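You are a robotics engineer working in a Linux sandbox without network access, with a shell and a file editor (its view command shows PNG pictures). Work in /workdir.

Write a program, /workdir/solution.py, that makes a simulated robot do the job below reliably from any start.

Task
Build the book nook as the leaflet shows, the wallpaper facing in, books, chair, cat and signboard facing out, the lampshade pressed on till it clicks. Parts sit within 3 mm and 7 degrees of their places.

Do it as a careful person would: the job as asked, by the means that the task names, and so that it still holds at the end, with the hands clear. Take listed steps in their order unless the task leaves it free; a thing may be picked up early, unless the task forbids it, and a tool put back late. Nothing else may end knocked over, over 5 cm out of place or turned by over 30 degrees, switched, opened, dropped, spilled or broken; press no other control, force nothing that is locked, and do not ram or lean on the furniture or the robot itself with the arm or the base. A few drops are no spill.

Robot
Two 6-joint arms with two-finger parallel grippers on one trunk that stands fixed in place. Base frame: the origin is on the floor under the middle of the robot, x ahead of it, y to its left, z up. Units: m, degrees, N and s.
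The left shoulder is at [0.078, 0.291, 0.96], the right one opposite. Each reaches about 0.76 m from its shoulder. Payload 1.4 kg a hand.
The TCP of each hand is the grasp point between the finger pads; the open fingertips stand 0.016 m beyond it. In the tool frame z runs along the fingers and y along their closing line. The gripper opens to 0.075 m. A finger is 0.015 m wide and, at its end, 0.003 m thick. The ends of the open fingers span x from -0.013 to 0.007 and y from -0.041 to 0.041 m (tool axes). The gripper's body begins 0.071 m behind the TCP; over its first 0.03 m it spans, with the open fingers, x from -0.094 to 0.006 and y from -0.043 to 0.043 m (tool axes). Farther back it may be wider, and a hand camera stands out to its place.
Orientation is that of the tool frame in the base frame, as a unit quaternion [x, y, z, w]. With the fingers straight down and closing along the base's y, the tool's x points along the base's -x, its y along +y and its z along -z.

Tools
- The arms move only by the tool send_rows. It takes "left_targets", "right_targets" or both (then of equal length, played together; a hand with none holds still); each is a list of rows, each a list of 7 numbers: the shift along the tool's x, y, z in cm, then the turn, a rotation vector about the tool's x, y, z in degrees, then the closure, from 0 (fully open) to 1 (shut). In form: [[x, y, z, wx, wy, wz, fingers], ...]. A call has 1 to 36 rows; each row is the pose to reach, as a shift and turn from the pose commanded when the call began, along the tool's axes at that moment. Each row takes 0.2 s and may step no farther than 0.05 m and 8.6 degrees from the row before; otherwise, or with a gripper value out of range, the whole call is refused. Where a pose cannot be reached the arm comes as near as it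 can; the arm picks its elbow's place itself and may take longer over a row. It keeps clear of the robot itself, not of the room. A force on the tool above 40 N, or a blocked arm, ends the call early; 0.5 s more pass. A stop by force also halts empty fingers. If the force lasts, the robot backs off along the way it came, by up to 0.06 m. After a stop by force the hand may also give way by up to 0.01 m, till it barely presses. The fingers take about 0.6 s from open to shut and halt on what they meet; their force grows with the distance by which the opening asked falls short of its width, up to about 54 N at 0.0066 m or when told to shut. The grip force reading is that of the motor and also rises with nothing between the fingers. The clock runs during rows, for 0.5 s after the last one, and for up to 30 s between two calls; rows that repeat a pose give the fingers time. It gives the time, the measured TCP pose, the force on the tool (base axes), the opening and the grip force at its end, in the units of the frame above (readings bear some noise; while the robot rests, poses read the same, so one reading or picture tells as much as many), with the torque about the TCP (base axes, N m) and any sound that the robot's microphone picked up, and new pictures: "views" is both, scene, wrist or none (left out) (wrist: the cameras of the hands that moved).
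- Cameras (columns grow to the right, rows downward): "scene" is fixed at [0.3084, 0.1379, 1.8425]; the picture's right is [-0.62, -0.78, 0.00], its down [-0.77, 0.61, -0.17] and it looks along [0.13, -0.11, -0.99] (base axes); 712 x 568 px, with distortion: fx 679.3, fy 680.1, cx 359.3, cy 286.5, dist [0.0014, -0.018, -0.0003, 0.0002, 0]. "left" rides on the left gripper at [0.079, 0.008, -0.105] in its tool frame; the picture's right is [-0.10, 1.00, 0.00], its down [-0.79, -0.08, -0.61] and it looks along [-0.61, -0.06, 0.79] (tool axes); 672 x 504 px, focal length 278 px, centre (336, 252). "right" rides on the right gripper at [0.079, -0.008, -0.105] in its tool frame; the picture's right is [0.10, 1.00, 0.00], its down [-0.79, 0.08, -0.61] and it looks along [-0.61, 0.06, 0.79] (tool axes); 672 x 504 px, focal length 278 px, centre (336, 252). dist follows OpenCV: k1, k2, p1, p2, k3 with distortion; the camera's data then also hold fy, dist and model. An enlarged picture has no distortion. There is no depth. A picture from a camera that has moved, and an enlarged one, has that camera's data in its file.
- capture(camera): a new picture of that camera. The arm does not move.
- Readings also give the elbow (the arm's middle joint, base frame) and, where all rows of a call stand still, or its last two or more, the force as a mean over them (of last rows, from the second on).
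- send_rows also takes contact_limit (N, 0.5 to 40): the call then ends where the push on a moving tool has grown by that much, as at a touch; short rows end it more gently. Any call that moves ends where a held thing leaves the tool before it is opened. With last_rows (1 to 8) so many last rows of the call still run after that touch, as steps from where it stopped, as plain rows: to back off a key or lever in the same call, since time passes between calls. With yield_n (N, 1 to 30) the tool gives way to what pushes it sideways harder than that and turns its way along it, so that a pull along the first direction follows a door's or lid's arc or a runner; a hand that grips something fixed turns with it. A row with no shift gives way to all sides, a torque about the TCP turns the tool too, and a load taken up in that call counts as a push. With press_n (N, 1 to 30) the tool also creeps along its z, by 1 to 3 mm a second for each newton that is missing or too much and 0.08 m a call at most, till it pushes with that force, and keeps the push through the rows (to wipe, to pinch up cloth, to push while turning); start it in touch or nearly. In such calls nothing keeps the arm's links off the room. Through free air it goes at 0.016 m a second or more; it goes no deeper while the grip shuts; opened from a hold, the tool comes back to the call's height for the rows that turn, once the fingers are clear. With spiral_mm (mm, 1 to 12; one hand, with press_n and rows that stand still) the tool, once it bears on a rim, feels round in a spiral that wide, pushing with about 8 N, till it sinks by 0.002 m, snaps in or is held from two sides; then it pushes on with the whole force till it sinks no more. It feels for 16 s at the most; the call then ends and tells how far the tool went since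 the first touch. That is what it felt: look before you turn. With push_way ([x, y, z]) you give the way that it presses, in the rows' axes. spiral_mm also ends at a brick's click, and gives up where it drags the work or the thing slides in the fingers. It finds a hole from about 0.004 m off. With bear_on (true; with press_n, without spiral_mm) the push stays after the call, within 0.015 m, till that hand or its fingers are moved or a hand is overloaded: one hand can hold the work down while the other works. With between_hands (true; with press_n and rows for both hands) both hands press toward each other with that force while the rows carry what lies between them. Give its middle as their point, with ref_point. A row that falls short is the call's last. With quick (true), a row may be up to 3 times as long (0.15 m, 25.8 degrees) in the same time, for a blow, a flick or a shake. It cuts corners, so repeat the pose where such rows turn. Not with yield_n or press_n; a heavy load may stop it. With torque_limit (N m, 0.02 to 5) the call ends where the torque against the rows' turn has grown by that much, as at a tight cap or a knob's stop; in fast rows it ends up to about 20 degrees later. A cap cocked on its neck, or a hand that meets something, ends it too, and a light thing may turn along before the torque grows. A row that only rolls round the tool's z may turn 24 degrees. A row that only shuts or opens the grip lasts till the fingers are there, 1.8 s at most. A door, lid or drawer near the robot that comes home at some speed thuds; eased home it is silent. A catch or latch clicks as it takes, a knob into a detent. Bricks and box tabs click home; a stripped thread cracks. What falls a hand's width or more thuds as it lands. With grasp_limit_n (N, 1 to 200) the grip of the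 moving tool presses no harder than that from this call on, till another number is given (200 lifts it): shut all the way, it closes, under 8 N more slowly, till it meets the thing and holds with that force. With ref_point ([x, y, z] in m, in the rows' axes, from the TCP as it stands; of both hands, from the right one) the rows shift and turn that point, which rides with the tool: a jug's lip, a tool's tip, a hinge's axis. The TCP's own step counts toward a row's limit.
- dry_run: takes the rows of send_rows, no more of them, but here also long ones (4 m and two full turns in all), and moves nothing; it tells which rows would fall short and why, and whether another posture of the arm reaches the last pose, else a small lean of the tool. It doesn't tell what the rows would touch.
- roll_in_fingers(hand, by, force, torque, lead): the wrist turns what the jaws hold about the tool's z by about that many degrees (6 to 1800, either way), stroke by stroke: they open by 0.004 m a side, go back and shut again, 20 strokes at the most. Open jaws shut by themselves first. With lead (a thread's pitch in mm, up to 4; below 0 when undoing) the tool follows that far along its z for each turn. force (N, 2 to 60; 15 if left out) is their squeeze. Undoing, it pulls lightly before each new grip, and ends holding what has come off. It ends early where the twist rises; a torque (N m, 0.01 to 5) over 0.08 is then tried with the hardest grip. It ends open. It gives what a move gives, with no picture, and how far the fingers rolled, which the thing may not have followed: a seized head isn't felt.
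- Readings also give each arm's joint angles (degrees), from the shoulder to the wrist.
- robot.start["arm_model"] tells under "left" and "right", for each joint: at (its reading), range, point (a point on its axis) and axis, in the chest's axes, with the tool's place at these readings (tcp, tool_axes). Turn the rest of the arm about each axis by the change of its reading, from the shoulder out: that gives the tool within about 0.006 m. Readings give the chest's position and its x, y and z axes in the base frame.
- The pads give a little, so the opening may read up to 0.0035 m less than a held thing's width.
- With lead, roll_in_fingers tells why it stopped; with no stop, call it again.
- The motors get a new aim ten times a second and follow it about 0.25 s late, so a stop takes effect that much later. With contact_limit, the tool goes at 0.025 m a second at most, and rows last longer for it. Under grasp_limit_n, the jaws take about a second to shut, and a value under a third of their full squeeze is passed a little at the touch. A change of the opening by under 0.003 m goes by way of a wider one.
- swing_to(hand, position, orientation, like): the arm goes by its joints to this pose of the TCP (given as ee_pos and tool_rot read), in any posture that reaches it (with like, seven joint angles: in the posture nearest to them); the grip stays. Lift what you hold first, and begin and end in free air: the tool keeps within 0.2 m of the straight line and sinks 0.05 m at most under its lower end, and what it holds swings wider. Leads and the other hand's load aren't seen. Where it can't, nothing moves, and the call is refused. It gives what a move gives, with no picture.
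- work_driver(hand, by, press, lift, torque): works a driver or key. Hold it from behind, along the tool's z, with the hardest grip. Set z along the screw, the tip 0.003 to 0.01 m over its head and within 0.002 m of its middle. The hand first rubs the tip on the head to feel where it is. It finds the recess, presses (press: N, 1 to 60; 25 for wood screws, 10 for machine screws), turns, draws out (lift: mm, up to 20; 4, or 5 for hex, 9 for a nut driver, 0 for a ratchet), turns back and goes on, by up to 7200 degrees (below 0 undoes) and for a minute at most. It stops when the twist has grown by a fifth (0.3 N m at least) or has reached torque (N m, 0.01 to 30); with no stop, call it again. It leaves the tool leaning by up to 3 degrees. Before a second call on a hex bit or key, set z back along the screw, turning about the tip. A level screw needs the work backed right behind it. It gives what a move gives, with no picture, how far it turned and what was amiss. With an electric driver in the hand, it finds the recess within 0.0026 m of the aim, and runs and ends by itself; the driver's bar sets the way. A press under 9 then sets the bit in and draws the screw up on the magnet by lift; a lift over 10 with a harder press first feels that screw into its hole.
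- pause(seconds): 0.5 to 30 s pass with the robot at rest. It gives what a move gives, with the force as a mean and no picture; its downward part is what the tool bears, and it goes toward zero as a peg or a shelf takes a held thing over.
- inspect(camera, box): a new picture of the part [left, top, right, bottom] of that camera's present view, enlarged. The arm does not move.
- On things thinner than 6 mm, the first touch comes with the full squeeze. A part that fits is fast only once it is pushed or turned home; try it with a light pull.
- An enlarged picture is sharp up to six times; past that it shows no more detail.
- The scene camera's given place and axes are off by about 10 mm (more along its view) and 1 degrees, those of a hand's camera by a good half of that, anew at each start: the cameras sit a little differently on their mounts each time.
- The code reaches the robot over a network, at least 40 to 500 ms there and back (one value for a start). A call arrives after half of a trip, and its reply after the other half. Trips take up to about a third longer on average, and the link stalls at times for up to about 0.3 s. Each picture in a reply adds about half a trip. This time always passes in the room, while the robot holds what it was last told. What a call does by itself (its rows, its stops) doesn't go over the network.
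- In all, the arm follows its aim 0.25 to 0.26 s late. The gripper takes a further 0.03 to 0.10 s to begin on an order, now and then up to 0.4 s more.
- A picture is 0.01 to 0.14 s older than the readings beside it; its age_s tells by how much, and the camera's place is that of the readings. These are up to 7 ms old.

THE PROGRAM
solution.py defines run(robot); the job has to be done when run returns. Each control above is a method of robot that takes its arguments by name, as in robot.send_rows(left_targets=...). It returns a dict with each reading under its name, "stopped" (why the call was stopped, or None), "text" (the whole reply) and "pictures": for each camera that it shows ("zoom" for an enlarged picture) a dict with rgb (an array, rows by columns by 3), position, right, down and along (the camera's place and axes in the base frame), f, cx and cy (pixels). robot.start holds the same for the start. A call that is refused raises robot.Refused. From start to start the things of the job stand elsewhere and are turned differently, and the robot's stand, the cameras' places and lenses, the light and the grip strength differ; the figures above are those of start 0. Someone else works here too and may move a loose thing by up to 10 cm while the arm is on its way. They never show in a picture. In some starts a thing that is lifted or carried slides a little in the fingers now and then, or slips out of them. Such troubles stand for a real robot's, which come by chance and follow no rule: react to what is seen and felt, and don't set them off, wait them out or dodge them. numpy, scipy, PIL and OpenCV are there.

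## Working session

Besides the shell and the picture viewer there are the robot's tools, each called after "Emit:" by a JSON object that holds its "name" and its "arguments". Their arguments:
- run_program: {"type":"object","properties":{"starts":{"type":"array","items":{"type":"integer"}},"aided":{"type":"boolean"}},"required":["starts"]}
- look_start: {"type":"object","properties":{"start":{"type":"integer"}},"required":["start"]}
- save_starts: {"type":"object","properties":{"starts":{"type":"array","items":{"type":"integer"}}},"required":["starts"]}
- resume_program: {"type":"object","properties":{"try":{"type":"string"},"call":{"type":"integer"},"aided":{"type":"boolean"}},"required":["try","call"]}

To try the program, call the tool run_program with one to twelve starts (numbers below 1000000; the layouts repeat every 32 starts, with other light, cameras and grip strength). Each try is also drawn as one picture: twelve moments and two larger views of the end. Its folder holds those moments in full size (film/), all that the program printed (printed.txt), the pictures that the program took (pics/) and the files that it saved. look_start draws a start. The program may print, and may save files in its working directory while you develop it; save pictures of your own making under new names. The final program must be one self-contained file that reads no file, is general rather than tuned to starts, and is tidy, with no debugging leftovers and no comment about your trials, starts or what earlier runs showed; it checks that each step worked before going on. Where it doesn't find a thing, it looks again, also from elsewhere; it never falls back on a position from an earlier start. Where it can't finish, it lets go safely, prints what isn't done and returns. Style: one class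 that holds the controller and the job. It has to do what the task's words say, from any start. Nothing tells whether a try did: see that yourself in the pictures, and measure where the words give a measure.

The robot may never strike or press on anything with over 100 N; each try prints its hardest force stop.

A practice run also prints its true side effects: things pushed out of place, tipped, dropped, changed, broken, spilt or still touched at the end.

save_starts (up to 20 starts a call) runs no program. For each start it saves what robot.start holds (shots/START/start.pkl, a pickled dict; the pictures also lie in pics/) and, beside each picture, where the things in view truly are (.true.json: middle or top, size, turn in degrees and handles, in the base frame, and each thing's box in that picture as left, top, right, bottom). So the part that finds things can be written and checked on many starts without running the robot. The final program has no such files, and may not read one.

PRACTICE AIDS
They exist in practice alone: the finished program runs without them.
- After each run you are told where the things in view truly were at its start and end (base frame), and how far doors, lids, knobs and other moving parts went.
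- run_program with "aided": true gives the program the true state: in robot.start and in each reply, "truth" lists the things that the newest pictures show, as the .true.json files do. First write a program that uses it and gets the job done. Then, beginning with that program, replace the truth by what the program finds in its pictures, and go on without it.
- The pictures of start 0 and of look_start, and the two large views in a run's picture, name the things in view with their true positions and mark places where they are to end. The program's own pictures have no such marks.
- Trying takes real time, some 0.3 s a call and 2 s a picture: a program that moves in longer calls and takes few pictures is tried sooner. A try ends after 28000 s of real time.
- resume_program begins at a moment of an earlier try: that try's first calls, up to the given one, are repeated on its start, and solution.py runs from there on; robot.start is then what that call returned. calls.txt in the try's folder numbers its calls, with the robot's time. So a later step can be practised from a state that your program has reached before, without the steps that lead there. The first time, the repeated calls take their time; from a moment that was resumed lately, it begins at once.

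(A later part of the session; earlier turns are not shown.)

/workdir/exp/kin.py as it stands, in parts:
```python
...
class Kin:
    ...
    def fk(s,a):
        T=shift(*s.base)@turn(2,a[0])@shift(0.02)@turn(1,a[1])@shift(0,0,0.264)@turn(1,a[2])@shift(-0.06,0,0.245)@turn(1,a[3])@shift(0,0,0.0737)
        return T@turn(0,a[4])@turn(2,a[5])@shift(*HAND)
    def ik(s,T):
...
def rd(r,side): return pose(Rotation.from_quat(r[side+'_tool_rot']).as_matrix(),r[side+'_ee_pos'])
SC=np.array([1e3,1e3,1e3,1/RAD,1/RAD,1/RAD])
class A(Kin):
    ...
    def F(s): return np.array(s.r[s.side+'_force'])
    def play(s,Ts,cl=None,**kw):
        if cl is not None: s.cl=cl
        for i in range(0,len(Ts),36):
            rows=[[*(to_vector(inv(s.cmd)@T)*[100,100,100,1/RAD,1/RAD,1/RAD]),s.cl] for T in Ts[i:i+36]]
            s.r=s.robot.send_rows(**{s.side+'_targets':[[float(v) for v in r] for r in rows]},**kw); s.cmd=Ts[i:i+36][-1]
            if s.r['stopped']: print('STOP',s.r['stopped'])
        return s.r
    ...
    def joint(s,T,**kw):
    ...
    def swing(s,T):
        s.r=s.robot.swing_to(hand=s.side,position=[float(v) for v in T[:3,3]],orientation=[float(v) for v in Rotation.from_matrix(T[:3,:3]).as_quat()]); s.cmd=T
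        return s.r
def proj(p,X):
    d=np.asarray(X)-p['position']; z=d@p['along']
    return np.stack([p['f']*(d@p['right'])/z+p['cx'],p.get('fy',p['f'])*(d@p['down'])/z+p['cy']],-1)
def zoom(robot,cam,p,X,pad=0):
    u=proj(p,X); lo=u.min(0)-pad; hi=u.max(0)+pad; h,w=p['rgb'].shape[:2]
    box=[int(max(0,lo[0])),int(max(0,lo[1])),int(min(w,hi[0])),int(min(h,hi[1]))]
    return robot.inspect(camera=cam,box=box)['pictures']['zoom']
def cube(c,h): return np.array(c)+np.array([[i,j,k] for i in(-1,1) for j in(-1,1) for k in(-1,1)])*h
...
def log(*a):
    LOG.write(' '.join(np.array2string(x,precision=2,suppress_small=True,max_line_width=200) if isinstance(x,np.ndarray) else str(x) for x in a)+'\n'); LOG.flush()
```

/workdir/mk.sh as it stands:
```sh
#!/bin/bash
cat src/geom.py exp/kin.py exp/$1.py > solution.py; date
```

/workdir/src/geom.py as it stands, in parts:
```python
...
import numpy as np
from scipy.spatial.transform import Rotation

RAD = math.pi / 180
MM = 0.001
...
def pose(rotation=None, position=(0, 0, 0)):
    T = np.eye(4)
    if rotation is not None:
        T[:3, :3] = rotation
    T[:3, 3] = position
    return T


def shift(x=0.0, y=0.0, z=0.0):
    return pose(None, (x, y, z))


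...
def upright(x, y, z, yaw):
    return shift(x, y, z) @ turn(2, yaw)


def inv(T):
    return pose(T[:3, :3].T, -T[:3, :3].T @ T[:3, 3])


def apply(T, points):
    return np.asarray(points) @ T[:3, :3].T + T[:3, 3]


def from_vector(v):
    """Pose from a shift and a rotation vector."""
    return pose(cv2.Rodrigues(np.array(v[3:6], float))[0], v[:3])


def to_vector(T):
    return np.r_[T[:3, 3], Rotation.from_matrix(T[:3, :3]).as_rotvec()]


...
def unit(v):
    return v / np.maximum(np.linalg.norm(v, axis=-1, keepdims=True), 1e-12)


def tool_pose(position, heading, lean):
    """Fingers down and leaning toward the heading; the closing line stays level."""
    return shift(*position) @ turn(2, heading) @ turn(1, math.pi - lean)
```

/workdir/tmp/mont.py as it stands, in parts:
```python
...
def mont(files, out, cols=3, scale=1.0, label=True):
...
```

View /workdir/tmp/a.png

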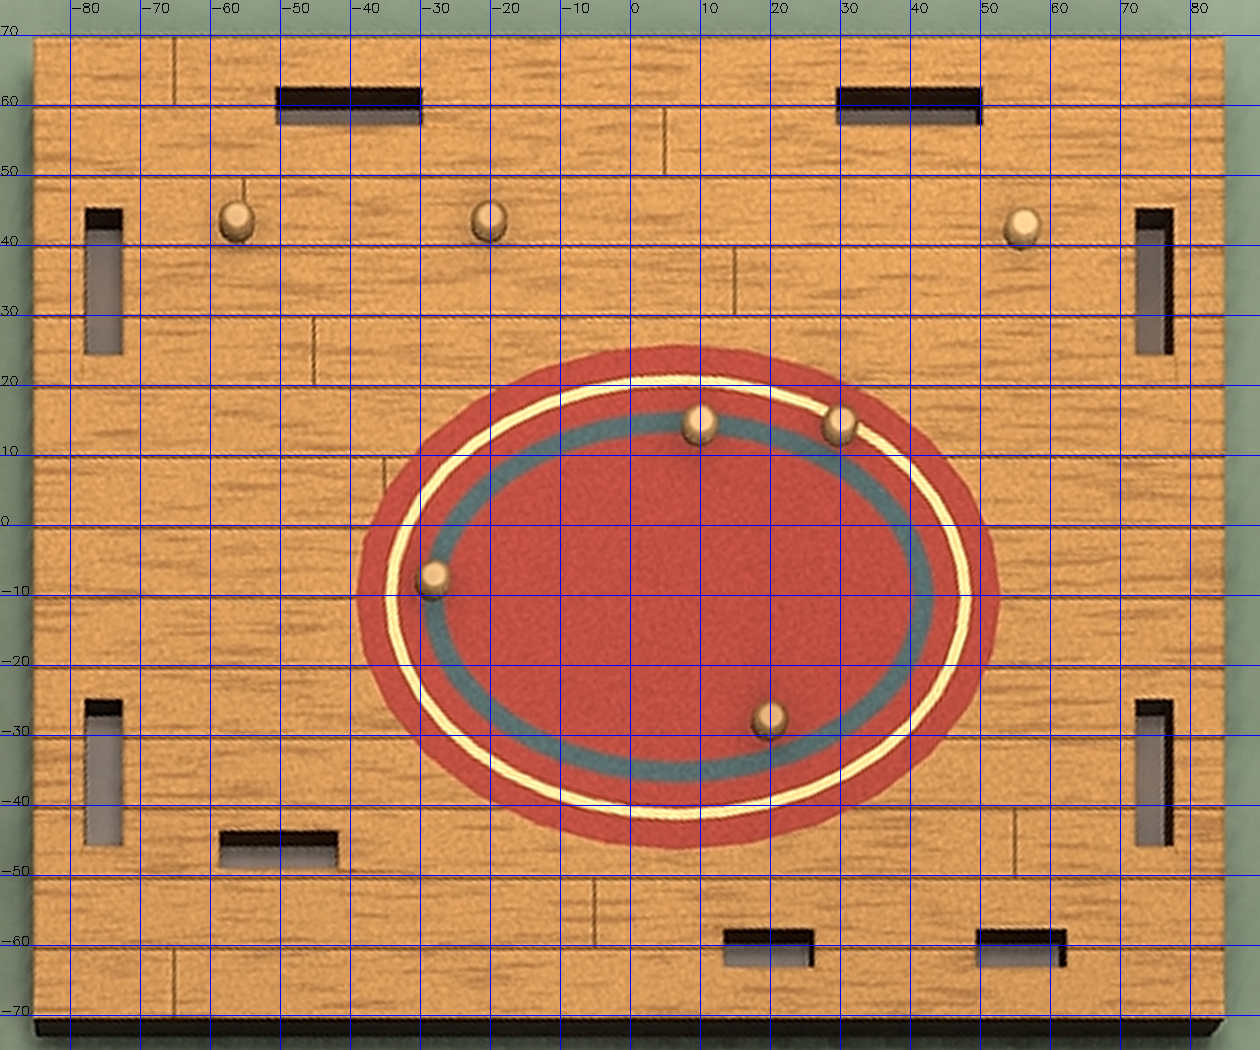

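```bash
cd /workdir; sed -i 's/^from scipy.spatial.transform import Rotation/from scipy.spatial import ConvexHull\nfrom scipy.spatial.transform import Rotation/' src/geom.py
cat > src/vision.py <<'E'


# ---------------------------------------------------------------- solids and pictures

UNKNOWN = (math.nan,) * 3


class Solid:
    """A convex piece, given by its corners in mm. Its paint is a colour, or a function of place and normal."""

    def __init__(self, corners, paint, outline=True):
        points = np.array(corners, float) * MM
        hull = ConvexHull(points)
        self.points, self.paint = points[hull.vertices], paint
        self.planes = hull.equations[np.unique(np.round(hull.equations, 5) + 0.0, axis=0, return_index=True)[1]]
        self.centre = (points.min(0) + points.max(0)) / 2
        self.radius = np.linalg.norm(points - self.centre, axis=1).max()
        edges = []
        for face, (tri, others) in enumerate(zip(hull.simplices, hull.neighbors)):
            for k, other in enumerate(others):
                n, m = hull.equations[face, :3], hull.equations[other, :3]
                if outline and other > face and n @ m < 0.9999:
                    edges.append([points[tri[k - 1]], points[tri[k - 2]], n, m])
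        self.edges = np.array(edges).reshape(-1, 4, 3)

    def colours(self, points, normals):
        return self.paint(points / MM, normals) if callable(self.paint) else self.paint


def box(xs, ys, zs, paint, outline=True):
    return Solid([(x, y, z) for x in xs for y in ys for z in zs], paint, outline)


def lathe(profile, paint, at=(0, 0), sides=24, outline=True):
    """A convex solid of revolution through the (radius, height) pairs."""
    a = np.arange(sides) * 2 * math.pi / sides
    grow = 2 / (1 + math.cos(math.pi / sides))
    return Solid([(at[0] + grow * r * c, at[1] + grow * r * s, z)
                  for r, z in profile for c, s in zip(np.cos(a), np.sin(a))], paint, outline)


def rectangle(x, y, width, height):
    return np.array([(-1, -1), (1, -1), (1, 1), (-1, 1), (-1, -1)]) * (width / 2, height / 2) + (x, y)


def ellipse(x, y, a, b):
    t = np.linspace(0, 2 * math.pi, 65)
    return np.c_[x + a * np.cos(t), y + b * np.sin(t)]


def marks(lines, axis, level, side):
    """Lines drawn on the face at this level of an axis, which looks to this side, as edges."""
    normal = side * np.eye(3)[axis]
    lines = [np.insert(np.array(line, float), axis, level, axis=1) * MM for line in lines]
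    return np.array([[a, b, normal, normal] for line in lines for a, b in zip(line, line[1:])])


class Shape:
    def __init__(self, solids, *drawn):
        self.solids = solids
        self.edges = np.concatenate([s.edges for s in solids] + list(drawn))
        bend = (self.edges[:, 2] * self.edges[:, 3]).sum(1)
        self.crease = (bend < 0.85) | (bend > 0.99999)
        self.points = np.concatenate([s.points for s in solids])
        self.low, self.high = self.points.min(0), self.points.max(0)
        self.corners = np.array([(x, y, z) for x in (self.low[0], self.high[0]) for y in (self.low[1], self.high[1])
                                 for z in (self.low[2], self.high[2])])
        self.centres = np.array([s.centre for s in solids])
        self.radii = np.array([s.radius for s in solids])


class Body:
    def __init__(self, shape, at, name=""):
        self.shape, self.pose, self.name = shape, at, name


def cast(eye, rays, bodies, shrink=0.0):
    """Distance, colour and normal of what each ray meets first."""
    depth = np.full(len(rays), np.inf)
    colour, normal = np.full((len(rays), 3), np.nan), np.zeros((len(rays), 3))
    for body in bodies:
        R = body.pose[:3, :3]
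        origin, ways = (eye - body.pose[:3, 3]) @ R, rays @ R
        to = body.shape.centres - origin
        near = (to ** 2).sum(1)[:, None] - (to @ ways.T) ** 2 < body.shape.radii[:, None] ** 2
        for k in np.flatnonzero(near.any(1)):
            solid, i = body.shape.solids[k], np.flatnonzero(near[k])
            slope = ways[i] @ solid.planes[:, :3].T
            t = -(solid.planes[:, :3] @ origin + solid.planes[:, 3] + shrink) / np.where(slope == 0, 1e-12, slope)
            entries = np.where(slope < 0, t, -np.inf)
            face, enter = entries.argmax(1), entries.max(1)
            hit = (enter > 0) & (enter < np.where(slope >= 0, t, np.inf).min(1)) & (enter < depth[i])
            if hit.any():
                i, n = i[hit], solid.planes[face[hit], :3]
                depth[i], normal[i] = enter[hit], n @ R.T
                colour[i] = solid.colours(origin + ways[i] * enter[hit, None], n)
    return depth, colour, normal


def logs(rgb):
    return np.log(np.asarray(rgb, np.float32) + 8)


def chroma(log_rgb):
    return log_rgb[..., ::2] - log_rgb[..., 1:2]


class View:
    """A picture and the pose of its camera (x right, y down, z along the view)."""

    def __init__(self, picture, at=None, balance=(0, 0, 0)):
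        self.rgb = picture["rgb"]
        axes = np.array([picture["right"], picture["down"], picture["along"]]).T
        self.given = pose(Rotation.from_matrix(axes).as_matrix(), picture["position"])
        self.pose = self.given if at is None else at
        self.f = np.array([picture["f"], picture.get("fy", picture["f"])])
        self.centre = np.array([picture["cx"], picture["cy"]]) - 0.5
        self.size = np.array(self.rgb.shape[1::-1])
        self.balance = np.array(balance, np.float32)
        self.smooth = cv2.GaussianBlur(self.rgb.astype(np.float32), (0, 0), 0.6)

    @property
    def eye(self):
        return self.pose[:3, 3]

    def project(self, points):
        c = (points - self.eye) @ self.pose[:3, :3]
        return c[..., :2] / np.maximum(c[..., 2:], 1e-3) * self.f + self.centre

    def rays(self, pixels):
        d = (np.asarray(pixels) - self.centre) / self.f
        return unit(np.concatenate([d, np.ones_like(d[..., :1])], -1)) @ self.pose[:3, :3].T

    def on_level(self, pixels, z):
        rays = self.rays(pixels)
        return self.eye + rays * (z - self.eye[2]) / rays[..., 2:]

    def inside(self, pixels, margin=3):
        return ((pixels > margin) & (pixels < self.size - 1 - margin)).all(-1)

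    def sample(self, pixels):
        p = pixels.astype(np.float32)
        return cv2.remap(self.smooth, p[..., 0], p[..., 1], cv2.INTER_LINEAR, borderMode=cv2.BORDER_REPLICATE)


def visible_edges(view, targets, others, most):
    """Points on the edges that the view should show: place, pixel, image normal and the colours on both sides."""
    ends = []
    for body in targets:
        edges = body.shape.edges
        sight = unit(apply(inv(body.pose), view.eye) - edges[:, 0])
        one, two = (sight * edges[:, 2]).sum(1), (sight * edges[:, 3]).sum(1)
        keep = (one * two < 0) | (body.shape.crease & (np.minimum(one, two) > 0.12))
        ends.append(apply(body.pose, edges[keep, :2]))
    ends = np.concatenate(ends)
    middle = np.maximum((ends.mean(1) - view.eye) @ view.pose[:3, 2], 0.04)
    sight = unit(ends.mean(1) - view.eye)
    length = np.linalg.norm(np.cross(ends[:, 1] - ends[:, 0], sight), axis=1) * view.f[0] / middle
    total = np.cumsum(length)
    s = np.arange(2, total[-1] if len(total) else 0, 4.0)
    k = np.searchsorted(total, s)
    way = ends[k, 1] - ends[k, 0]
    points = ends[k, 1] - way * ((total[k] - s) / length[k])[:, None]
    keep = np.flatnonzero(view.inside(view.project(points)) & ((points - view.eye) @ view.pose[:3, 2] > 0.03))
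    keep = keep[np.linspace(0, len(keep) - 1, min(len(keep), most)).astype(int)]
    points, way = points[keep], unit(way[keep])
    bodies = list(targets) + list(others)
    distance = np.linalg.norm(points - view.eye, axis=1)
    keep = cast(view.eye, unit(points - view.eye), bodies, 0.12 * MM)[0] > distance
    points, way, distance = points[keep], way[keep], distance[keep]
    pixels = view.project(points)
    along = unit(view.project(points + way * 1e-5) - pixels)
    across = along[:, ::-1] * (-1, 1)
    depth, colour, normal = (a.reshape(2, len(points), *a.shape[1:]) for a in cast(
        view.eye, view.rays(np.concatenate([pixels - 2 * across, pixels + 2 * across])), bodies))
    step = 25 * distance / view.f[0]
    same = ((np.nan_to_num(colour[0]) == np.nan_to_num(colour[1])).all(1) & ((normal[0] * normal[1]).sum(1) > 0.9)
            & (np.abs(np.minimum(depth, 9)[0] - np.minimum(depth, 9)[1]) < step))
    keep = ~same & (depth.min(0) > distance - step)
    return points[keep], pixels[keep], across[keep], colour[:, keep]


def edge_candidates(view, pixels, across, colours, reach):
    """Where, across each expected edge, the picture has steps, and how well each fits the expected colours."""
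    s = np.arange(-reach - 4, reach + 5)
    line = pixels[:, None] + across[:, None] * s[:, None]
    along = across[:, None, ::-1] * (1, -1)
    rgb = sum(view.sample(line + along * t) for t in (-2.4, -1.2, 0, 1.2, 2.4)) / 5
    level = logs(rgb) + view.balance
    slope = np.linalg.norm(rgb[:, 4:-2] - rgb[:, 2:-4], axis=2)
    before, at, after = slope[:, :-2], slope[:, 1:-1], slope[:, 2:]
    peak = (at >= before) & (at > after) & view.inside(line[:, 4:-4], 1)
    offset = s[4:-4] + 0.5 * (before - after) / np.minimum(before - 2 * at + after, -1e-6)
    contrast = at / (rgb[:, 4:-4].mean(2) + 40)
    weight = peak * contrast ** 2 / (contrast ** 2 + 0.16 ** 2)
    for seen, wanted in ((level[:, 1:-7], colours[0]), (level[:, 7:-1], colours[1])):
        spread = 0.2 ** 2 + (4 * np.exp(-seen.mean(2))) ** 2
        miss = ((chroma(seen) - chroma(logs(wanted))[:, None]) ** 2).sum(2) / spread
        miss += (np.maximum(np.abs(seen.mean(2) - logs(wanted).mean(1)[:, None]) - 0.6, 0) / 0.35) ** 2
        weight = weight * np.where(np.isnan(miss), 0.7, 0.25 + 0.75 * np.exp(-0.5 * miss))
    best = np.argsort(-weight, axis=1)[:, :2 + reach // 3]
    weight = np.take_along_axis(weight, best, 1)
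    return np.where(weight > 0, np.take_along_axis(offset, best, 1), 1e3), weight


class Fit:
    """Lays bodies, as one rigid group, onto the edges in pictures.

    The unknown is a small shift and turn in the given frame, with the spread expected beforehand (six
    deviations or a covariance). Afterwards: motion (base frame), covariance, support (share of the edges
    that were found) and count (edge points in sight).
    """

    def __init__(self, targets, sights, frame, spread, most=700):
        self.sights, self.frame, self.most = sights, frame, most
        self.starts = [(body.shape, body.pose) for body in targets]
        spread = np.array(spread, float)
        self.covariance = np.diag(spread ** 2) if spread.ndim == 1 else spread
        self.prior = np.linalg.inv(self.covariance)
        self.vector = np.zeros(6)
        self.support, self.count, self.evidence = 0.0, 0, np.zeros((6, 6))

    @property
    def motion(self):
        return self.frame @ from_vector(self.vector) @ inv(self.frame)

    def gather(self, reach):
        motion = self.motion
        frame = motion @ self.frame
        targets = [Body(shape, motion @ at) for shape, at in self.starts]
        rows, offsets, weights = [], [], []
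        for view, others in self.sights:
            points, pixels, across, colours = visible_edges(view, targets, others, self.most)
            if len(points):
                offset, weight = edge_candidates(view, pixels, across, colours, reach)
                c = (points - view.eye) @ view.pose[:3, :3]
                g = across * view.f / c[:, 2:]
                g = np.c_[g, -(g * c[:, :2]).sum(1) / c[:, 2]] @ view.pose[:3, :3].T
                rows.append(np.c_[g, np.cross(points - frame[:3, 3], g)] @ np.kron(np.eye(2), self.frame[:3, :3]))
                offsets.append(offset)
                weights.append(weight)
        self.count = sum(map(len, rows))
        return [np.concatenate(a) for a in (rows, offsets, weights)] if self.count >= 12 else None

    @staticmethod
    def match(found, step, sigma):
        rows, offsets, weights = found
        return weights * np.exp(-0.5 * ((offsets - (rows @ step)[:, None]) / sigma) ** 2)

    def descend(self, found, step, sigmas):
        rows, offsets, _ = found
        for sigma in sigmas:
            match = self.match(found, step, sigma)
            total = match.sum(1) + 0.08
            trust = min(1.0, 150 / len(rows)) / max(sigma, 0.7) ** 2
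            self.evidence = trust * rows.T @ (rows * (match.sum(1) / total)[:, None])
            pull = trust * rows.T @ ((match * offsets).sum(1) / total)
            step = np.linalg.solve(self.evidence + self.prior, pull - self.prior @ self.vector)
        return step

    def merit(self, found, step, sigma):
        v = self.vector + step
        return 60 * np.log(1 + self.match(found, step, sigma).max(1) / 0.15).mean() - 0.5 * v @ self.prior @ v

    def search(self, reach):
        """Tries the shifts that move the outline by up to so many pixels, and refines the best few."""
        found = self.gather(int(reach * 1.2) + 3)
        if found:
            rows = found[0]
            root = np.linalg.cholesky(self.covariance)
            gain, axes = np.linalg.eigh(root.T @ rows.T @ rows @ root / len(rows))
            axes, gain = root @ axes[:, -3:], np.sqrt(2 * np.maximum(gain[-3:], 1e-9))
            pitch = max(2.0, reach / 7)
            ticks = [np.arange(-n, n + 1) * pitch / g for g in gain for n in [int(min(reach, 3 * g) / pitch)]]
            ticks[0] = ticks[0][np.abs(ticks[0]) * gain[0] < 3.5 * pitch]
            steps = np.stack(np.meshgrid(*ticks), -1).reshape(-1, 3) @ axes.T
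            few = [a[::max(1, len(rows) // 150)] for a in found]
            order = list(np.argsort([-self.merit(few, step, 0.8 * pitch) for step in steps]))
            tried = []
            while order and len(tried) < 5:
                first = steps[order[0]]
                tried.append(self.descend(found, first, np.geomspace(1.2 * pitch, 1.0, 14)))
                order = [k for k in order if np.sqrt(np.mean((few[0] @ (steps[k] - first)) ** 2)) > 1.2 * pitch]
            self.vector = self.vector + max(tried, key=lambda step: self.merit(found, step, 1.2))
        return self.refine()

    def refine(self, rounds=((7, 2.5), (4, 1.2))):
        for reach, sigma in rounds:
            found = self.gather(reach)
            if not found:
                self.support = 0.0
                return self
            step = self.descend(found, np.zeros(6), np.geomspace(sigma, 0.8, 8))
            self.vector = self.vector + step
            self.support = float(np.minimum(self.match(found, step, 1.0).max(1) / 0.25, 1).mean())
        self.covariance = np.linalg.inv(self.evidence + self.prior)
        return self
E
cat > src/parts.py <<'E'

# ---------------------------------------------------------------- the kit (mm)
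GREEN_TABLE, WOOD, CHAR, PEG = (125, 150, 120), (210, 150, 85), (35, 25, 20), (190, 150, 100)
SLOT = 5.3
SLOTS = ([(x, 60, 20.8, SLOT) for x in (-40, 40)] + [(x, y, SLOT, 20.8) for x in (-75, 75) for y in (-35, 35)]
         + [(-50, -46, 16.8, SLOT), (20, -60, 12.8, SLOT), (56, -60, 12.8, SLOT)])
PEGS = [(-56, 43), (-20, 43), (56, 42), (10, 14), (30, 14), (-28, -8), (20, -28)]
def peg(x, y, z, top=7):
    return lathe([(2.5, z), (2.5, z + top - 2), (1.6, z + top)], PEG, (x, y), 12)
def floor_shape(cx=6.9, cy=-10.2, a=46, b=36, r1=4.1, r2=5.9, r3=9.5, r4=12.5, thick=12):
    RUG = [(0, (185, 70, 58)), (r1, (245, 220, 160)), (r2, (185, 70, 58)), (r3, (85, 105, 105)), (r4, (185, 70, 58))]
    def paint(p, n):
        colour = np.tile(WOOD, (len(p), 1))
        for inset, ring in RUG:
            colour[np.hypot((p[:, 0] - cx) / (a - inset), (p[:, 1] - cy) / (b - inset)) < 1] = ring
        for x, y, w, h in SLOTS:
            colour[(np.abs(p[:, 0] - x) < w / 2) & (np.abs(p[:, 1] - y) < h / 2)] = CHAR
        colour[n[:, 2] < 0.5] = CHAR
        return colour
    lines = [rectangle(*slot) for slot in SLOTS] + [ellipse(cx, cy, a - inset, b - inset) for inset, _ in RUG]
    return Shape([box((-85, 85), (-70, 70), (-thick, 0), paint)] + [peg(x, y, 0) for x, y in PEGS], marks(lines, 2, 0, 1))
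FLOOR = floor_shape()
TABLE = Body(Shape([box((0, 1100), (-700, 900), (700, 740), GREEN_TABLE, False)]), np.eye(4))
E
cat > tmp/lib.py <<'E'
import sys,pickle,time,glob,json
for f in ['geom','vision','parts']: exec(compile(open(f'/workdir/src/{f}.py').read(),f,'exec'))
exec(open('/workdir/exp/kin.py').read().split('LOG=')[0])
sys.path.insert(0,'/workdir/tmp'); from mont import mont
np.set_printoptions(precision=2,suppress=True,linewidth=170)
def overlay(view,targets,others=(),k=1):
    im=cv2.resize(view.rgb[:,:,::-1],None,fx=k,fy=k,interpolation=cv2.INTER_CUBIC) if k!=1 else view.rgb[:,:,::-1].copy()
    im=(255*(im/255)**0.75).astype(np.uint8)
    _,px,_,_=visible_edges(view,targets,others,3000)
    for u in np.round((px+.5)*k-.5).astype(int): im[u[1],u[0]]=(255,255,0)
    return im
E
cat > tmp/cal.py <<'E'
exec(open('tmp/lib.py').read())
out={}
for s,(x,y,yaw) in {0:(.563,.114,-87),5:(.51,.029,-89),10:(.51,.015,-90)}.items():
    D=pickle.load(open(f'runs/005_start{s}/D.pkl','rb')); F=upright(x,y,.752,yaw*RAD); ims=[]; out[s]=[]
    for side,T,q,cmd,p,z in D['views']:
        t=time.time()
        v=View(p); b=Body(FLOOR,F)
        f=Fit([b],[(v,[TABLE])],v.pose,[.006]*3+[2*RAD]*3).search(30)
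        b.pose=f.motion@F; vz=View(z)
        f2=Fit([b],[(vz,[TABLE])],vz.pose,[.002]*3+[.7*RAD]*3).search(6); b.pose=f2.motion@b.pose
        cam=F@inv(b.pose)@vz.pose; X=inv(T)@vz.given
        e=to_vector(inv(T)@cam@inv(X))*SC
        out[s].append((side,T,q,cmd,cam,X,f2.support,f2.covariance,vz.pose))
        if s==10: print(side[0],q/RAD,'%.2f %.2f'%(f.support,f2.support),e,f2.vector*SC,'%.2f'%(time.time()-t))
        ims.append(overlay(vz,[b],[TABLE]))
    mont(ims[10:14],'tmp/a.png',2)
pickle.dump(out,open('tmp/cal.pkl','wb'))
E
python3 tmp/cal.py
```

```text
l [-45.3  30.4  80.   45.7  -8.3 -19.7] 0.78 0.90 [-0.54  6.5   4.66 -1.35  1.63  0.99] [ 0.49  0.43  0.27  0.09 -0.05 -0.07] 0.32
l [-34.2  26.   81.4  49.  -11.4 -24.7] 0.80 0.89 [-0.38  3.55  4.62 -1.21  1.38  1.17] [ 0.66  0.11  0.74 -0.01 -0.05 -0.04] 0.30
l [-37.5  43.6  52.   76.1 -12.1 -58.3] 0.78 0.90 [-6.28  5.06  4.62 -1.96  0.11  0.84] [-0.78  0.05  0.46 -0.01  0.06  0.04] 0.31
l [-37.2  51.9  45.3  68.5   5.6  21.5] 0.84 0.91 [ 1.05  2.04  3.49 -0.27  2.24  0.59] [ 0.49  1.63 -0.59  0.29 -0.16 -0.17] 0.35
l [-42.   53.8  36.7  85.9   1.9  34.2] 0.82 0.93 [0.71 3.62 3.61 0.01 1.95 0.3 ] [ 0.5   1.69 -0.27  0.23 -0.21 -0.09] 0.38
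l [-37.   45.8  47.9  78.8 -15.8 -61.4] 0.79 0.89 [-3.1   3.04  4.56 -1.91  0.03  1.33] [-0.5   0.1   0.19 -0.05  0.03  0.06] 0.37
l [-37.7  52.7  33.8  82.6  -1.7  -8.5] 0.79 0.94 [-0.88  6.75  4.02 -1.2   1.63  0.49] [ 0.01 -0.05  0.2  -0.06  0.05 -0.09] 0.36
l [-35.1  57.5  29.9  81.1  -1.8  -8.3] 0.78 0.93 [ 0.6   3.54  4.97 -0.99  1.7   0.81] [ 0.58  0.34 -1.32 -0.39 -0.05 -0.06] 0.36
l [-34.   42.4  62.6  68.9 -12.7 -62. ] 0.82 0.91 [-3.78  3.3   4.24 -1.86 -0.01  1.16] [-0.78 -0.25  0.13 -0.01  0.1   0.17] 0.33
l [-34.1  48.   45.7  75.1  11.9  47.6] 0.80 0.94 [2.52 1.14 2.57 0.54 2.38 0.04] [-0.4   0.05  0.28 -0.06 -0.05  0.01] 0.28
l [-41.2  44.9  52.9  70.7 -15.8 -51.9] 0.79 0.88 [-4.79  5.66  5.75 -1.99  0.42  1.07] [-0.82  0.01  0.39  0.05  0.09  0.05] 0.27
l [-40.8  31.   75.3  51.5  -3.6  -8.6] 0.79 0.91 [ 0.48  4.45  4.94 -1.07  1.88  0.95] [ 0.48 -0.26  0.16  0.    0.07 -0.12] 0.26
r [49.6 33.7 81.1 44.7 34.2 57.9] 0.84 0.87 [ 0.98 -2.76 17.78  2.52  0.93 -3.9 ] [ 0.22  0.13  1.12  0.06 -0.15 -0.07] 0.32
r [ 31.   44.5  54.2  72.  -21.3 -66.6] 0.89 0.95 [ 2.77  2.79 12.78 -1.03  1.39 -1.63] [-0.03  0.64 -0.1   0.07 -0.    0.01] 0.27
r [39.4 36.4 72.1 55.1 15.3 41.2] 0.85 0.89 [-0.34 -3.22 16.51  2.39  1.68 -2.98] [-0.17  0.1   0.4   0.02  0.04 -0.02] 0.30
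r [41.7 46.4 70.9 32.9  0.8  0.4] 0.87 0.89 [ 6.01 -5.24 15.82  1.24  2.46 -2.45] [ 0.11  0.02 -0.02 -0.04 -0.08  0.08] 0.37
r [ 42.6  54.8  53.3  68.   -1.4 -28.5] 0.81 0.86 [ 3.67 -3.1  14.06  0.06  2.15 -2.07] [-0.39  0.31 -0.52  0.13  0.16  0.04] 0.33
r [38.4 51.4 63.8 49.3 30.5 59.9] 0.83 0.82 [ 1.86 -0.6  16.36  2.38  0.89 -3.96] [-0.19  0.16 -0.1  -0.01  0.07 -0.07] 0.39
r [ 38.2  61.3  37.8  68.4  -4.5 -22.6] 0.81 0.88 [ 3.76  0.02 14.44  0.25  2.4  -2.41] [-0.26  1.9  -0.25  0.44  0.05  0.19] 0.29
r [36.2 24.6 93.3 23.2  0.9  1.3] 0.91 0.93 [ 7.81  0.48 15.81  0.83  2.41 -2.87] [-0.04 -0.18  0.23 -0.06 -0.08  0.04] 0.30
r [44.5 51.  40.8 72.  29.5 60.7] 0.92 0.96 [ 0.38 -2.12 17.6   2.63  0.7  -3.54] [-0.2   0.33 -0.06  0.06  0.01 -0.04] 0.33
r [ 37.5  44.   51.3  69.9 -11.6 -37.9] 0.89 0.93 [ 3.4   1.83 14.68 -0.32  2.34 -2.07] [-0.99  1.72 -0.62  0.22  0.19  0.2 ] 0.31
r [36.3 40.5 69.9 53.8  2.5  9. ] 0.84 0.90 [ 1.8  -0.53 15.49  1.12  2.35 -2.73] [-0.31  1.8  -0.89  0.3   0.    0.04] 0.32
r [ 31.9  30.7  77.7  42.8 -14.6 -23.9] 0.89 0.93 [ 6.11  1.92 15.03  0.15  2.27 -2.09] [ 0.28 -0.44  0.32 -0.01 -0.09  0.01] 0.27
```

View /workdir/tmp/a.png

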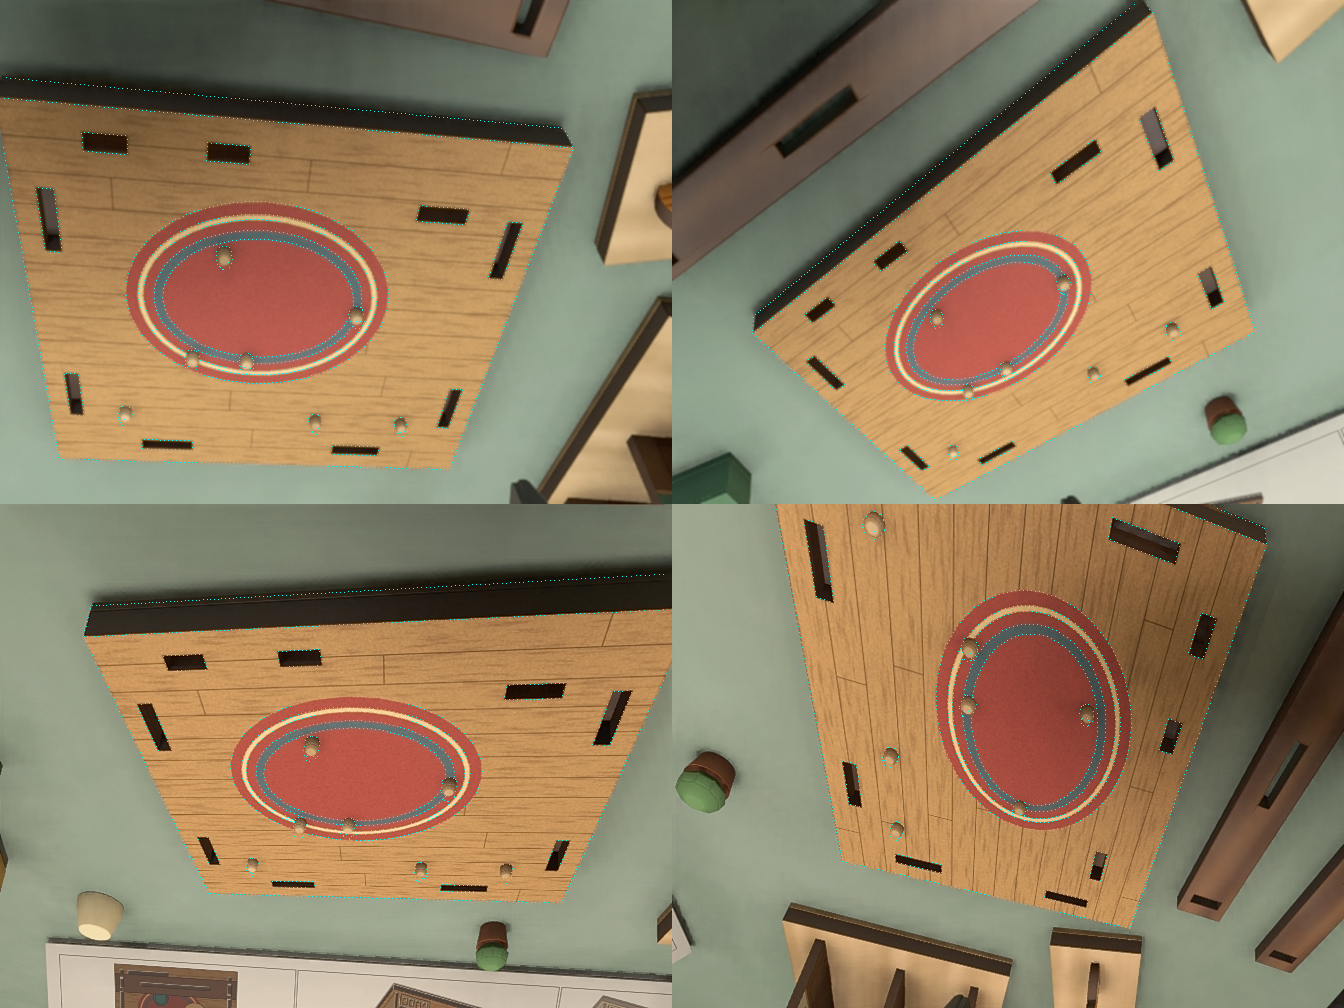

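```bash
cd /workdir; cat > tmp/kfit.py <<'E'
exec(open('tmp/lib.py').read())
from scipy.optimize import least_squares
out=pickle.load(open('tmp/cal.pkl','rb'))
st=pickle.load(open('shots/0/start.pkl','rb'))
def grav(k,a):
    s2=math.sin(a[1]); f=a[1]+a[2]; fr=0.245*math.sin(f)-0.06*math.cos(f); ph=f+a[3]
    t5=math.sin(a[4])*math.cos(ph)*0.04
    t4=1.0*(0.1*math.sin(ph)); t3=t4+fr*1.6; t2=t3+0.264*s2*2.6
    return np.array([0,t2,t3,t4,-t5,0])
for s in out:
  for side in ['left','right']:
    k=Kin(st,side); O=[o for o in out[s] if o[0]==side]
    Q=[k.ik(o[1]) for o in O]; Qc=[k.ik(o[3]) for o in O]
    for use in [0,1,2]:
        def res(p,raw=False):
            r=[]
            for o,q,qc in zip(O,Q,Qc):
                g=grav(k,q)
                a=q+p[:6]+p[12:18]*g*(use>0)+p[24:30]*np.tanh((qc-q)/0.002)*(use>1)
                cam=from_vector(p[18:24])@k.fk(a)@o[5]@from_vector(p[6:12])
                e=to_vector(inv(o[4])@cam)
                r.append(e*SC if raw else np.linalg.solve(np.linalg.cholesky(o[7]+np.diag([.0001]*3+[.0003]*3)**2),e))
            if raw: return np.array(r)
            return np.r_[np.concatenate(r),p[:6]/(2*RAD),p[6:9]/.004,p[9:12]/(.6*RAD),p[12:18]/0.03,p[18:21]/[.005,.005,.001],p[21:24]/[.001,.001,.01],p[24:30]/(.3*RAD)]
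        f=least_squares(res,np.zeros(30),x_scale=0.01); p=f.x
        print(s,side,use,'cost %.0f'%(2*f.cost),'rms',res(p,True).std(0), 'off',p[:6]/RAD)
        if use: print('      he',p[6:12]*SC,'sag',p[13:17]/RAD,'bl',p[24:30]/RAD)
print(np.sqrt(np.diag(O[0][7]))*SC)
E
python3 tmp/kfit.py
```

```text
0 left 0 cost 1808 rms [1.62 1.13 0.78 0.2  0.28 0.2 ] off [0.81 0.21 0.23 1.83 1.01 0.75]
0 left 1 cost 1592 rms [1.41 1.28 0.83 0.24 0.27 0.19] off [ 1.17 -3.63  2.15  1.86  1.13  0.99]
      he [-1.15 -0.4   7.43 -0.16  0.14 -0.11] sag [ 2.18 -0.58  2.43 -8.89] bl [0. 0. 0. 0. 0. 0.]
0 left 2 cost 240 rms [0.6  0.59 0.33 0.1  0.09 0.1 ] off [ 0.36  1.27 -1.66  1.38  1.14  1.05]
      he [-0.83  4.49  6.29  0.12  0.27 -0.28] sag [-0.22  1.96  2.29 -2.57] bl [-0.21 -0.03 -0.   -0.   -0.06 -0.06]
0 right 0 cost 1592 rms [0.95 0.38 0.73 0.09 0.21 0.13] off [ 0.09  0.05  0.98 -0.09  0.09 -1.43]
0 right 1 cost 1584 rms [0.93 0.39 0.75 0.09 0.22 0.13] off [-0.   -0.79  1.91 -0.14  0.1  -1.49]
      he [ 3.2  -2.32 -6.53  0.29 -0.05 -0.19] sag [ 0.43 -1.26  1.49  0.25] bl [0. 0. 0. 0. 0. 0.]
0 right 2 cost 520 rms [0.63 0.31 0.37 0.08 0.09 0.04] off [ 0.08  0.58  0.91 -0.94 -0.02 -1.41]
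      he [ 1.25 -0.54 -5.25  0.55  0.27 -0.27] sag [-0.04 -0.38  1.46  0.09] bl [-0.16 -0.03 -0.02 -0.03 -0.11 -0.1 ]
5 left 0 cost 1135 rms [0.99 0.57 0.68 0.11 0.22 0.12] off [ 0.57  0.53 -0.41 -1.29  1.97 -0.13]
5 left 1 cost 1094 rms [1.   0.64 0.67 0.12 0.22 0.13] off [ 0.56  0.04  0.58 -1.33  1.93 -0.26]
      he [ 2.79  0.51 -6.11 -0.47  0.04 -0.31] sag [ 0.15 -1.18 -1.58 -7.  ] bl [0. 0. 0. 0. 0. 0.]
5 left 2 cost 190 rms [0.62 0.54 0.45 0.1  0.11 0.06] off [ 0.81 -0.36 -0.12 -1.48  2.04  0.01]
      he [ 2.88 -1.19 -3.5  -0.43 -0.03 -0.32] sag [ 0.55  0.49  3.2  -2.  ] bl [-0.15 -0.01 -0.   -0.01 -0.1  -0.02]
5 right 0 cost 1680 rms [1.74 1.04 0.62 0.17 0.27 0.32] off [ 0.46  0.44  0.34 -2.58  1.07 -2.57]
5 right 1 cost 1552 rms [1.66 0.94 0.64 0.17 0.27 0.3 ] off [ 0.41 -1.09  1.09 -2.54  1.1  -2.71]
      he [ -4.16  -3.78 -11.83  -0.39   1.04  -2.39] sag [ 0.93 -0.94  4.43  2.72] bl [0. 0. 0. 0. 0. 0.]
5 right 2 cost 236 rms [0.66 0.59 0.41 0.11 0.1  0.09] off [ 0.88  0.72 -1.22 -2.82  1.2  -4.72]
      he [  1.21  -1.21 -11.23  -0.32  -0.37  -0.85] sag [0.03 1.94 3.77 0.44] bl [-0.17  0.04  0.07  0.02 -0.19 -0.03]
10 left 0 cost 1713 rms [1.36 1.03 0.73 0.16 0.27 0.16] off [ 0.01  0.53 -0.46  2.25 -1.24 -1.19]
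10 left 1 cost 1675 rms [1.25 0.96 0.72 0.15 0.26 0.15] off [ 0.07 -0.55 -0.26  2.36 -1.21 -1.13]
      he [ 3.55  3.59  0.18 -0.07 -0.85  0.99] sag [ 0.64  0.22  3.93 -7.1 ] bl [0. 0. 0. 0. 0. 0.]
10 left 2 cost 238 rms [0.68 0.58 0.27 0.1  0.13 0.1 ] off [-0.01  1.14 -1.86  1.95 -1.13  0.54]
      he [ 0.95  4.78  1.27  0.06 -0.08 -0.27] sag [-0.14  1.85  5.5  -1.7 ] bl [-0.19 -0.04  0.01 -0.04 -0.09 -0.03]
10 right 0 cost 1969 rms [1.51 1.02 0.66 0.18 0.25 0.25] off [-0.97  0.22  0.92  1.89 -0.19 -2.14]
10 right 1 cost 1772 rms [1.39 0.93 0.75 0.18 0.25 0.23] off [-1.02 -1.73  1.37  2.01 -0.14 -1.98]
      he [ 3.95 -5.04  7.16  0.04 -0.22 -0.78] sag [ 1.22 -0.12  4.78  1.75] bl [0. 0. 0. 0. 0. 0.]
10 right 2 cost 254 rms [0.52 0.74 0.38 0.14 0.08 0.06] off [-0.61  0.53 -1.42  1.82 -0.14 -2.1 ]
      he [ 4.47 -2.44  7.13  0.09 -0.33 -0.72] sag [0.19 2.77 4.79 0.21] bl [-0.18 -0.03  0.02  0.01 -0.15 -0.05]
[0.51 0.33 0.15 0.07 0.09 0.07]
```

```bash
cd /workdir; cat > exp/e3.py <<'E'
import os
def slim(p): return p
def run(robot):
    t0=time.time(); log(os.uname(),os.cpu_count(),os.getcwd())
    L,R=A(robot,'left'),A(robot,'right'); D={'views':[],'fing':[],'scene':[]}
    tr=robot.start['truth']; th={t['name'][6:]+(str(i) if 'shelf' in t['name'] else ''):t for i,t in enumerate(tr)}
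    home=lambda a: tool_pose((0.25,a.base[1]*1.7,0.99),a.base[1]*1.5,0.1)
    L.swing(home(L)); R.swing(home(R))
    sc=robot.capture(camera='scene')['pictures']['scene']; D['sc']=sc
    P={k:(np.array(t['centre']),max(t['size'])/2+0.012) for k,t in th.items()}
    s,r=P['signboard'][0],P['railing'][0]; P['cat']=(r+(r-s)*0.66,0.035)
    def back(u,v,z):
        d=sc['along']+sc['right']*(u-sc['cx'])/sc['f']+sc['down']*(v-sc['cy'])/sc['f']; return sc['position']+d*(z-sc['position'][2])/d[2]
    if abs(sc['f']-703.5)<1: P['shade']=(back(418,154,.75),0.03); P['beam']=(back(370,316,.745),0.09)
    else: P['shade']=(back(418,323,.75),0.03); P['beam']=(back(365,386,.745),0.09)
    for k in P:
        if k not in('picture wall','window wall'): D['scene'].append((k,zoom(robot,'scene',sc,cube(P[k][0],[max(P[k][1],.05)]*2+[min(P[k][1],.07)]))))
    rng=np.random.default_rng(1)
    for arm in (L,R):
        for cl in (0,0.5,1):
            arm.play([arm.cmd]*4,cl); p=robot.start['pictures'][arm.side]
            D['fing'].append((arm.side,arm.T,arm.r[arm.side+'_finger_gap'],robot.inspect(camera=arm.side,box=[150,160,520,400])['pictures']['zoom']))
        arm.cl=0
        for k,(c,h) in P.items():
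            if k in('floor','picture wall') or (c[1]>0.0)!=(arm is L): continue
            C=[]
            for _ in range(6000):
                p=c+[rng.uniform(-0.15,0.1),rng.uniform(-0.15,0.15),0]; p[2]=rng.uniform(.85,.95) if arm is R else rng.uniform(.85,1.0)
                if arm is L and p[1]>0.08 and p[0]>0.38 and p[2]<0.93: continue
                az=math.atan2(p[1]-arm.base[1],p[0]-0.06)
                T=tool_pose(p,az+rng.uniform(-2,2),rng.uniform(-.3,0.8))
                cam=(T@np.array([0.079,0,-0.105,1]))[:3]; al=T[:3,:3]@[-0.61,0,0.79]; d=unit(c-cam); dn=T[:3,:3]@[-0.79,0,-0.61]
                if d@al<0.85 or d@dn>-0.16-h or cam[2]<0.86 or p[0]>0.62 or arm.ik(T) is None: continue
                C.append((T,d,np.linalg.norm(c-cam)))
            used=[]
            for n in range(3):
                if not C: break
                T,d,dist=max(C,key=lambda x:-3*x[2]+x[1][2]*(2 if n==0 else 0.7)+min([np.linalg.norm(x[1]-u) for u in used]+[1.2]))
                used.append(d)
                arm.joint(shift(0,0,max(0,0.95-arm.cmd[2,3]))@arm.cmd) if arm is L and arm.ik(shift(0,0,max(0,0.95-arm.cmd[2,3]))@arm.cmd) is not None else None
                if arm is L and arm.ik(shift(0,0,max(0,0.95-T[2,3]))@T) is not None: arm.joint(shift(0,0,max(0,0.95-T[2,3]))@T)
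                arm.joint(T); arm.play([T])
                X=inv(rd(robot.start,arm.side)); p0=robot.start['pictures'][arm.side]; M=arm.T@X
                p=dict(p0,position=apply(M,p0['position']),**{a:M[:3,:3]@p0[a] for a in('right','down','along')})
                D['views'].append((k,arm.side,arm.T,arm.cmd,zoom(robot,arm.side,p,cube(c,h*.8))))
        arm.joint(shift(0,0,0.05)@arm.cmd) if arm.ik(shift(0,0,0.05)@arm.cmd) is not None else None
        arm.joint(home(arm))
    log('views',arm.r['clock'],time.time()-t0)
    # right gripper under the scene camera
    D['grip']=[]
    for roll,cl in [(0,0.5),(90,0.5)]:
        best=None
        for _ in range(4000):
            p=np.array([rng.uniform(.4,.6),rng.uniform(-.3,.1),rng.uniform(.95,1.25)]); d=unit(p-sc['position'])
            z=unit(np.cross(d,[rng.normal(),rng.normal(),0])); x=d if roll==0 else np.cross(d,z)*rng.choice([-1,1])
            T=pose(np.c_[x,np.cross(z,x),z],p); u=proj(sc,p)
            if R.ik(T) is not None and z[0]>0.6 and (abs(u-[356,284])<[230,170]).all() and abs(R.ik(T)[4])<.6: best=T
        if best is None: continue
        R.cl=cl; R.joint(best); R.play([best]*4)
        D['grip'].append((R.T,R.r['right_finger_gap'],zoom(robot,'scene',sc,apply(R.T,cube([-0.03,0,-0.05],[0.07,0.06,0.08])))))
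    D['truth']=th; D['P']=P
    pickle.dump(D,open('D.pkl','wb'))
E
./mk.sh e3
```

```text
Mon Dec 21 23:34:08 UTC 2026
```

Emit:
{"name": "run_program", "arguments": {"starts": [10,5], "aided": true}}

```text
start 10: the program ran to its end; ended at 342 s after 232 calls; force stops 0; side effects: none; picture: runs/006_start10/film.png
truly, at the start (base frame, m): model floor middle [0.51, 0.015, 0.75], turned -90.0 degrees; model bookshelf middle [0.549, -0.331, 0.757], turned 90.0 degrees; model bookshelf middle [0.493, -0.169, 0.757], turned 78.0 degrees; model bookshelf middle [0.381, -0.227, 0.757], turned -120.0 degrees; model armchair middle [0.555, -0.194, 0.761], turned 67.0 degrees; model pot plant middle [0.631, 0.076, 0.752], turned 73.0 degrees; model lamp stand middle [0.485, -0.238, 0.773], turned -55.0 degrees; model footstool middle [0.356, -0.338, 0.747], turned 73.0 degrees; model table leg middle [0.349, -0.143, 0.754], turned -92.0 degrees; model table disc middle [0.493, -0.326, 0.747], turned -77.0 degrees; model teapot middle [0.44, -0.186, 0.748], turned -178.0 degrees; model window wall middle [0.605, 0.235, 0.809], turned -94.0 degrees; model picture wall middle [0.563, 0.238, 0.813], turned -94.0 degrees; model clock wall middle [0.521, 0.241, 0.813], turned -94.0 degrees; model signboard middle [0.418, 0.32, 0.762], turned -80.0 degrees; model railing middle [0.437, 0.216, 0.762], turned -80.0 degrees
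truly, at the end (base frame, m): model floor middle [0.51, 0.015, 0.75], turned -90.0 degrees; model bookshelf middle [0.549, -0.331, 0.757], turned 90.0 degrees; model bookshelf middle [0.493, -0.169, 0.757], turned 78.0 degrees; model bookshelf middle [0.381, -0.227, 0.757], turned -120.0 degrees; model armchair middle [0.555, -0.194, 0.761], turned 67.0 degrees; model pot plant middle [0.631, 0.076, 0.752], turned 73.0 degrees; model lamp stand middle [0.485, -0.238, 0.773], turned -55.0 degrees; model table leg middle [0.349, -0.143, 0.754], turned -92.0 degrees; model table disc middle [0.493, -0.326, 0.747], turned -77.0 degrees; model teapot middle [0.44, -0.186, 0.748], turned -178.0 degrees; model window wall middle [0.605, 0.235, 0.809], turned -94.0 degrees; model picture wall middle [0.563, 0.238, 0.813], turned -94.0 degrees; model clock wall middle [0.521, 0.241, 0.813], turned -94.0 degrees; model signboard middle [0.418, 0.32, 0.762], turned -80.0 degrees; model railing middle [0.437, 0.216, 0.762], turned -80.0 degrees; model cat middle [0.45, 0.145, 0.77], turned -80.0 degrees

start 5: the program ran to its end; ended at 356 s after 221 calls; force stops 0; side effects: none; picture: runs/006_start5/film.png
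truly, at the start (base frame, m): model floor middle [0.51, 0.029, 0.75], turned -89.0 degrees; model bookshelf middle [0.355, -0.194, 0.757], turned 151.0 degrees; model bookshelf middle [0.534, -0.112, 0.757], turned -142.0 degrees; model bookshelf middle [0.58, -0.225, 0.757], turned -11.0 degrees; model armchair middle [0.553, -0.338, 0.761], turned 113.0 degrees; model pot plant middle [0.691, -0.386, 0.752], turned -141.0 degrees; model lamp stand middle [0.654, -0.274, 0.773], turned -98.0 degrees; model footstool middle [0.387, -0.329, 0.747], turned -47.0 degrees; model table leg middle [0.441, -0.179, 0.754], turned -138.0 degrees; model table disc middle [0.438, -0.25, 0.747], turned -177.0 degrees; model teapot middle [0.578, -0.271, 0.748], turned -162.0 degrees; model window wall middle [0.561, 0.259, 0.809], turned -73.0 degrees; model picture wall middle [0.521, 0.247, 0.813], turned -73.0 degrees; model clock wall middle [0.48, 0.235, 0.813], turned -73.0 degrees; model signboard middle [0.393, 0.363, 0.762], turned -97.0 degrees; model railing middle [0.38, 0.258, 0.762], turned -97.0 degrees
truly, at the end (base frame, m): model floor middle [0.51, 0.029, 0.75], turned -89.0 degrees; model bookshelf middle [0.355, -0.194, 0.757], turned 151.0 degrees; model bookshelf middle [0.534, -0.112, 0.757], turned -142.0 degrees; model bookshelf middle [0.58, -0.225, 0.757], turned -11.0 degrees; model armchair middle [0.553, -0.338, 0.761], turned 113.0 degrees; model pot plant middle [0.691, -0.386, 0.752], turned -141.0 degrees; model lamp stand middle [0.654, -0.274, 0.773], turned -98.0 degrees; model footstool middle [0.387, -0.329, 0.747], turned -47.0 degrees; model table leg middle [0.441, -0.179, 0.754], turned -138.0 degrees; model table disc middle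 [0.438, -0.25, 0.747], turned -177.0 degrees; model teapot middle [0.578, -0.271, 0.748], turned -162.0 degrees; model window wall middle [0.561, 0.259, 0.809], turned -73.0 degrees; model picture wall middle [0.521, 0.247, 0.813], turned -73.0 degrees; model clock wall middle [0.48, 0.235, 0.813], turned -73.0 degrees; model signboard middle [0.393, 0.363, 0.762], turned -97.0 degrees; model railing middle [0.38, 0.258, 0.762], turned -97.0 degrees
```

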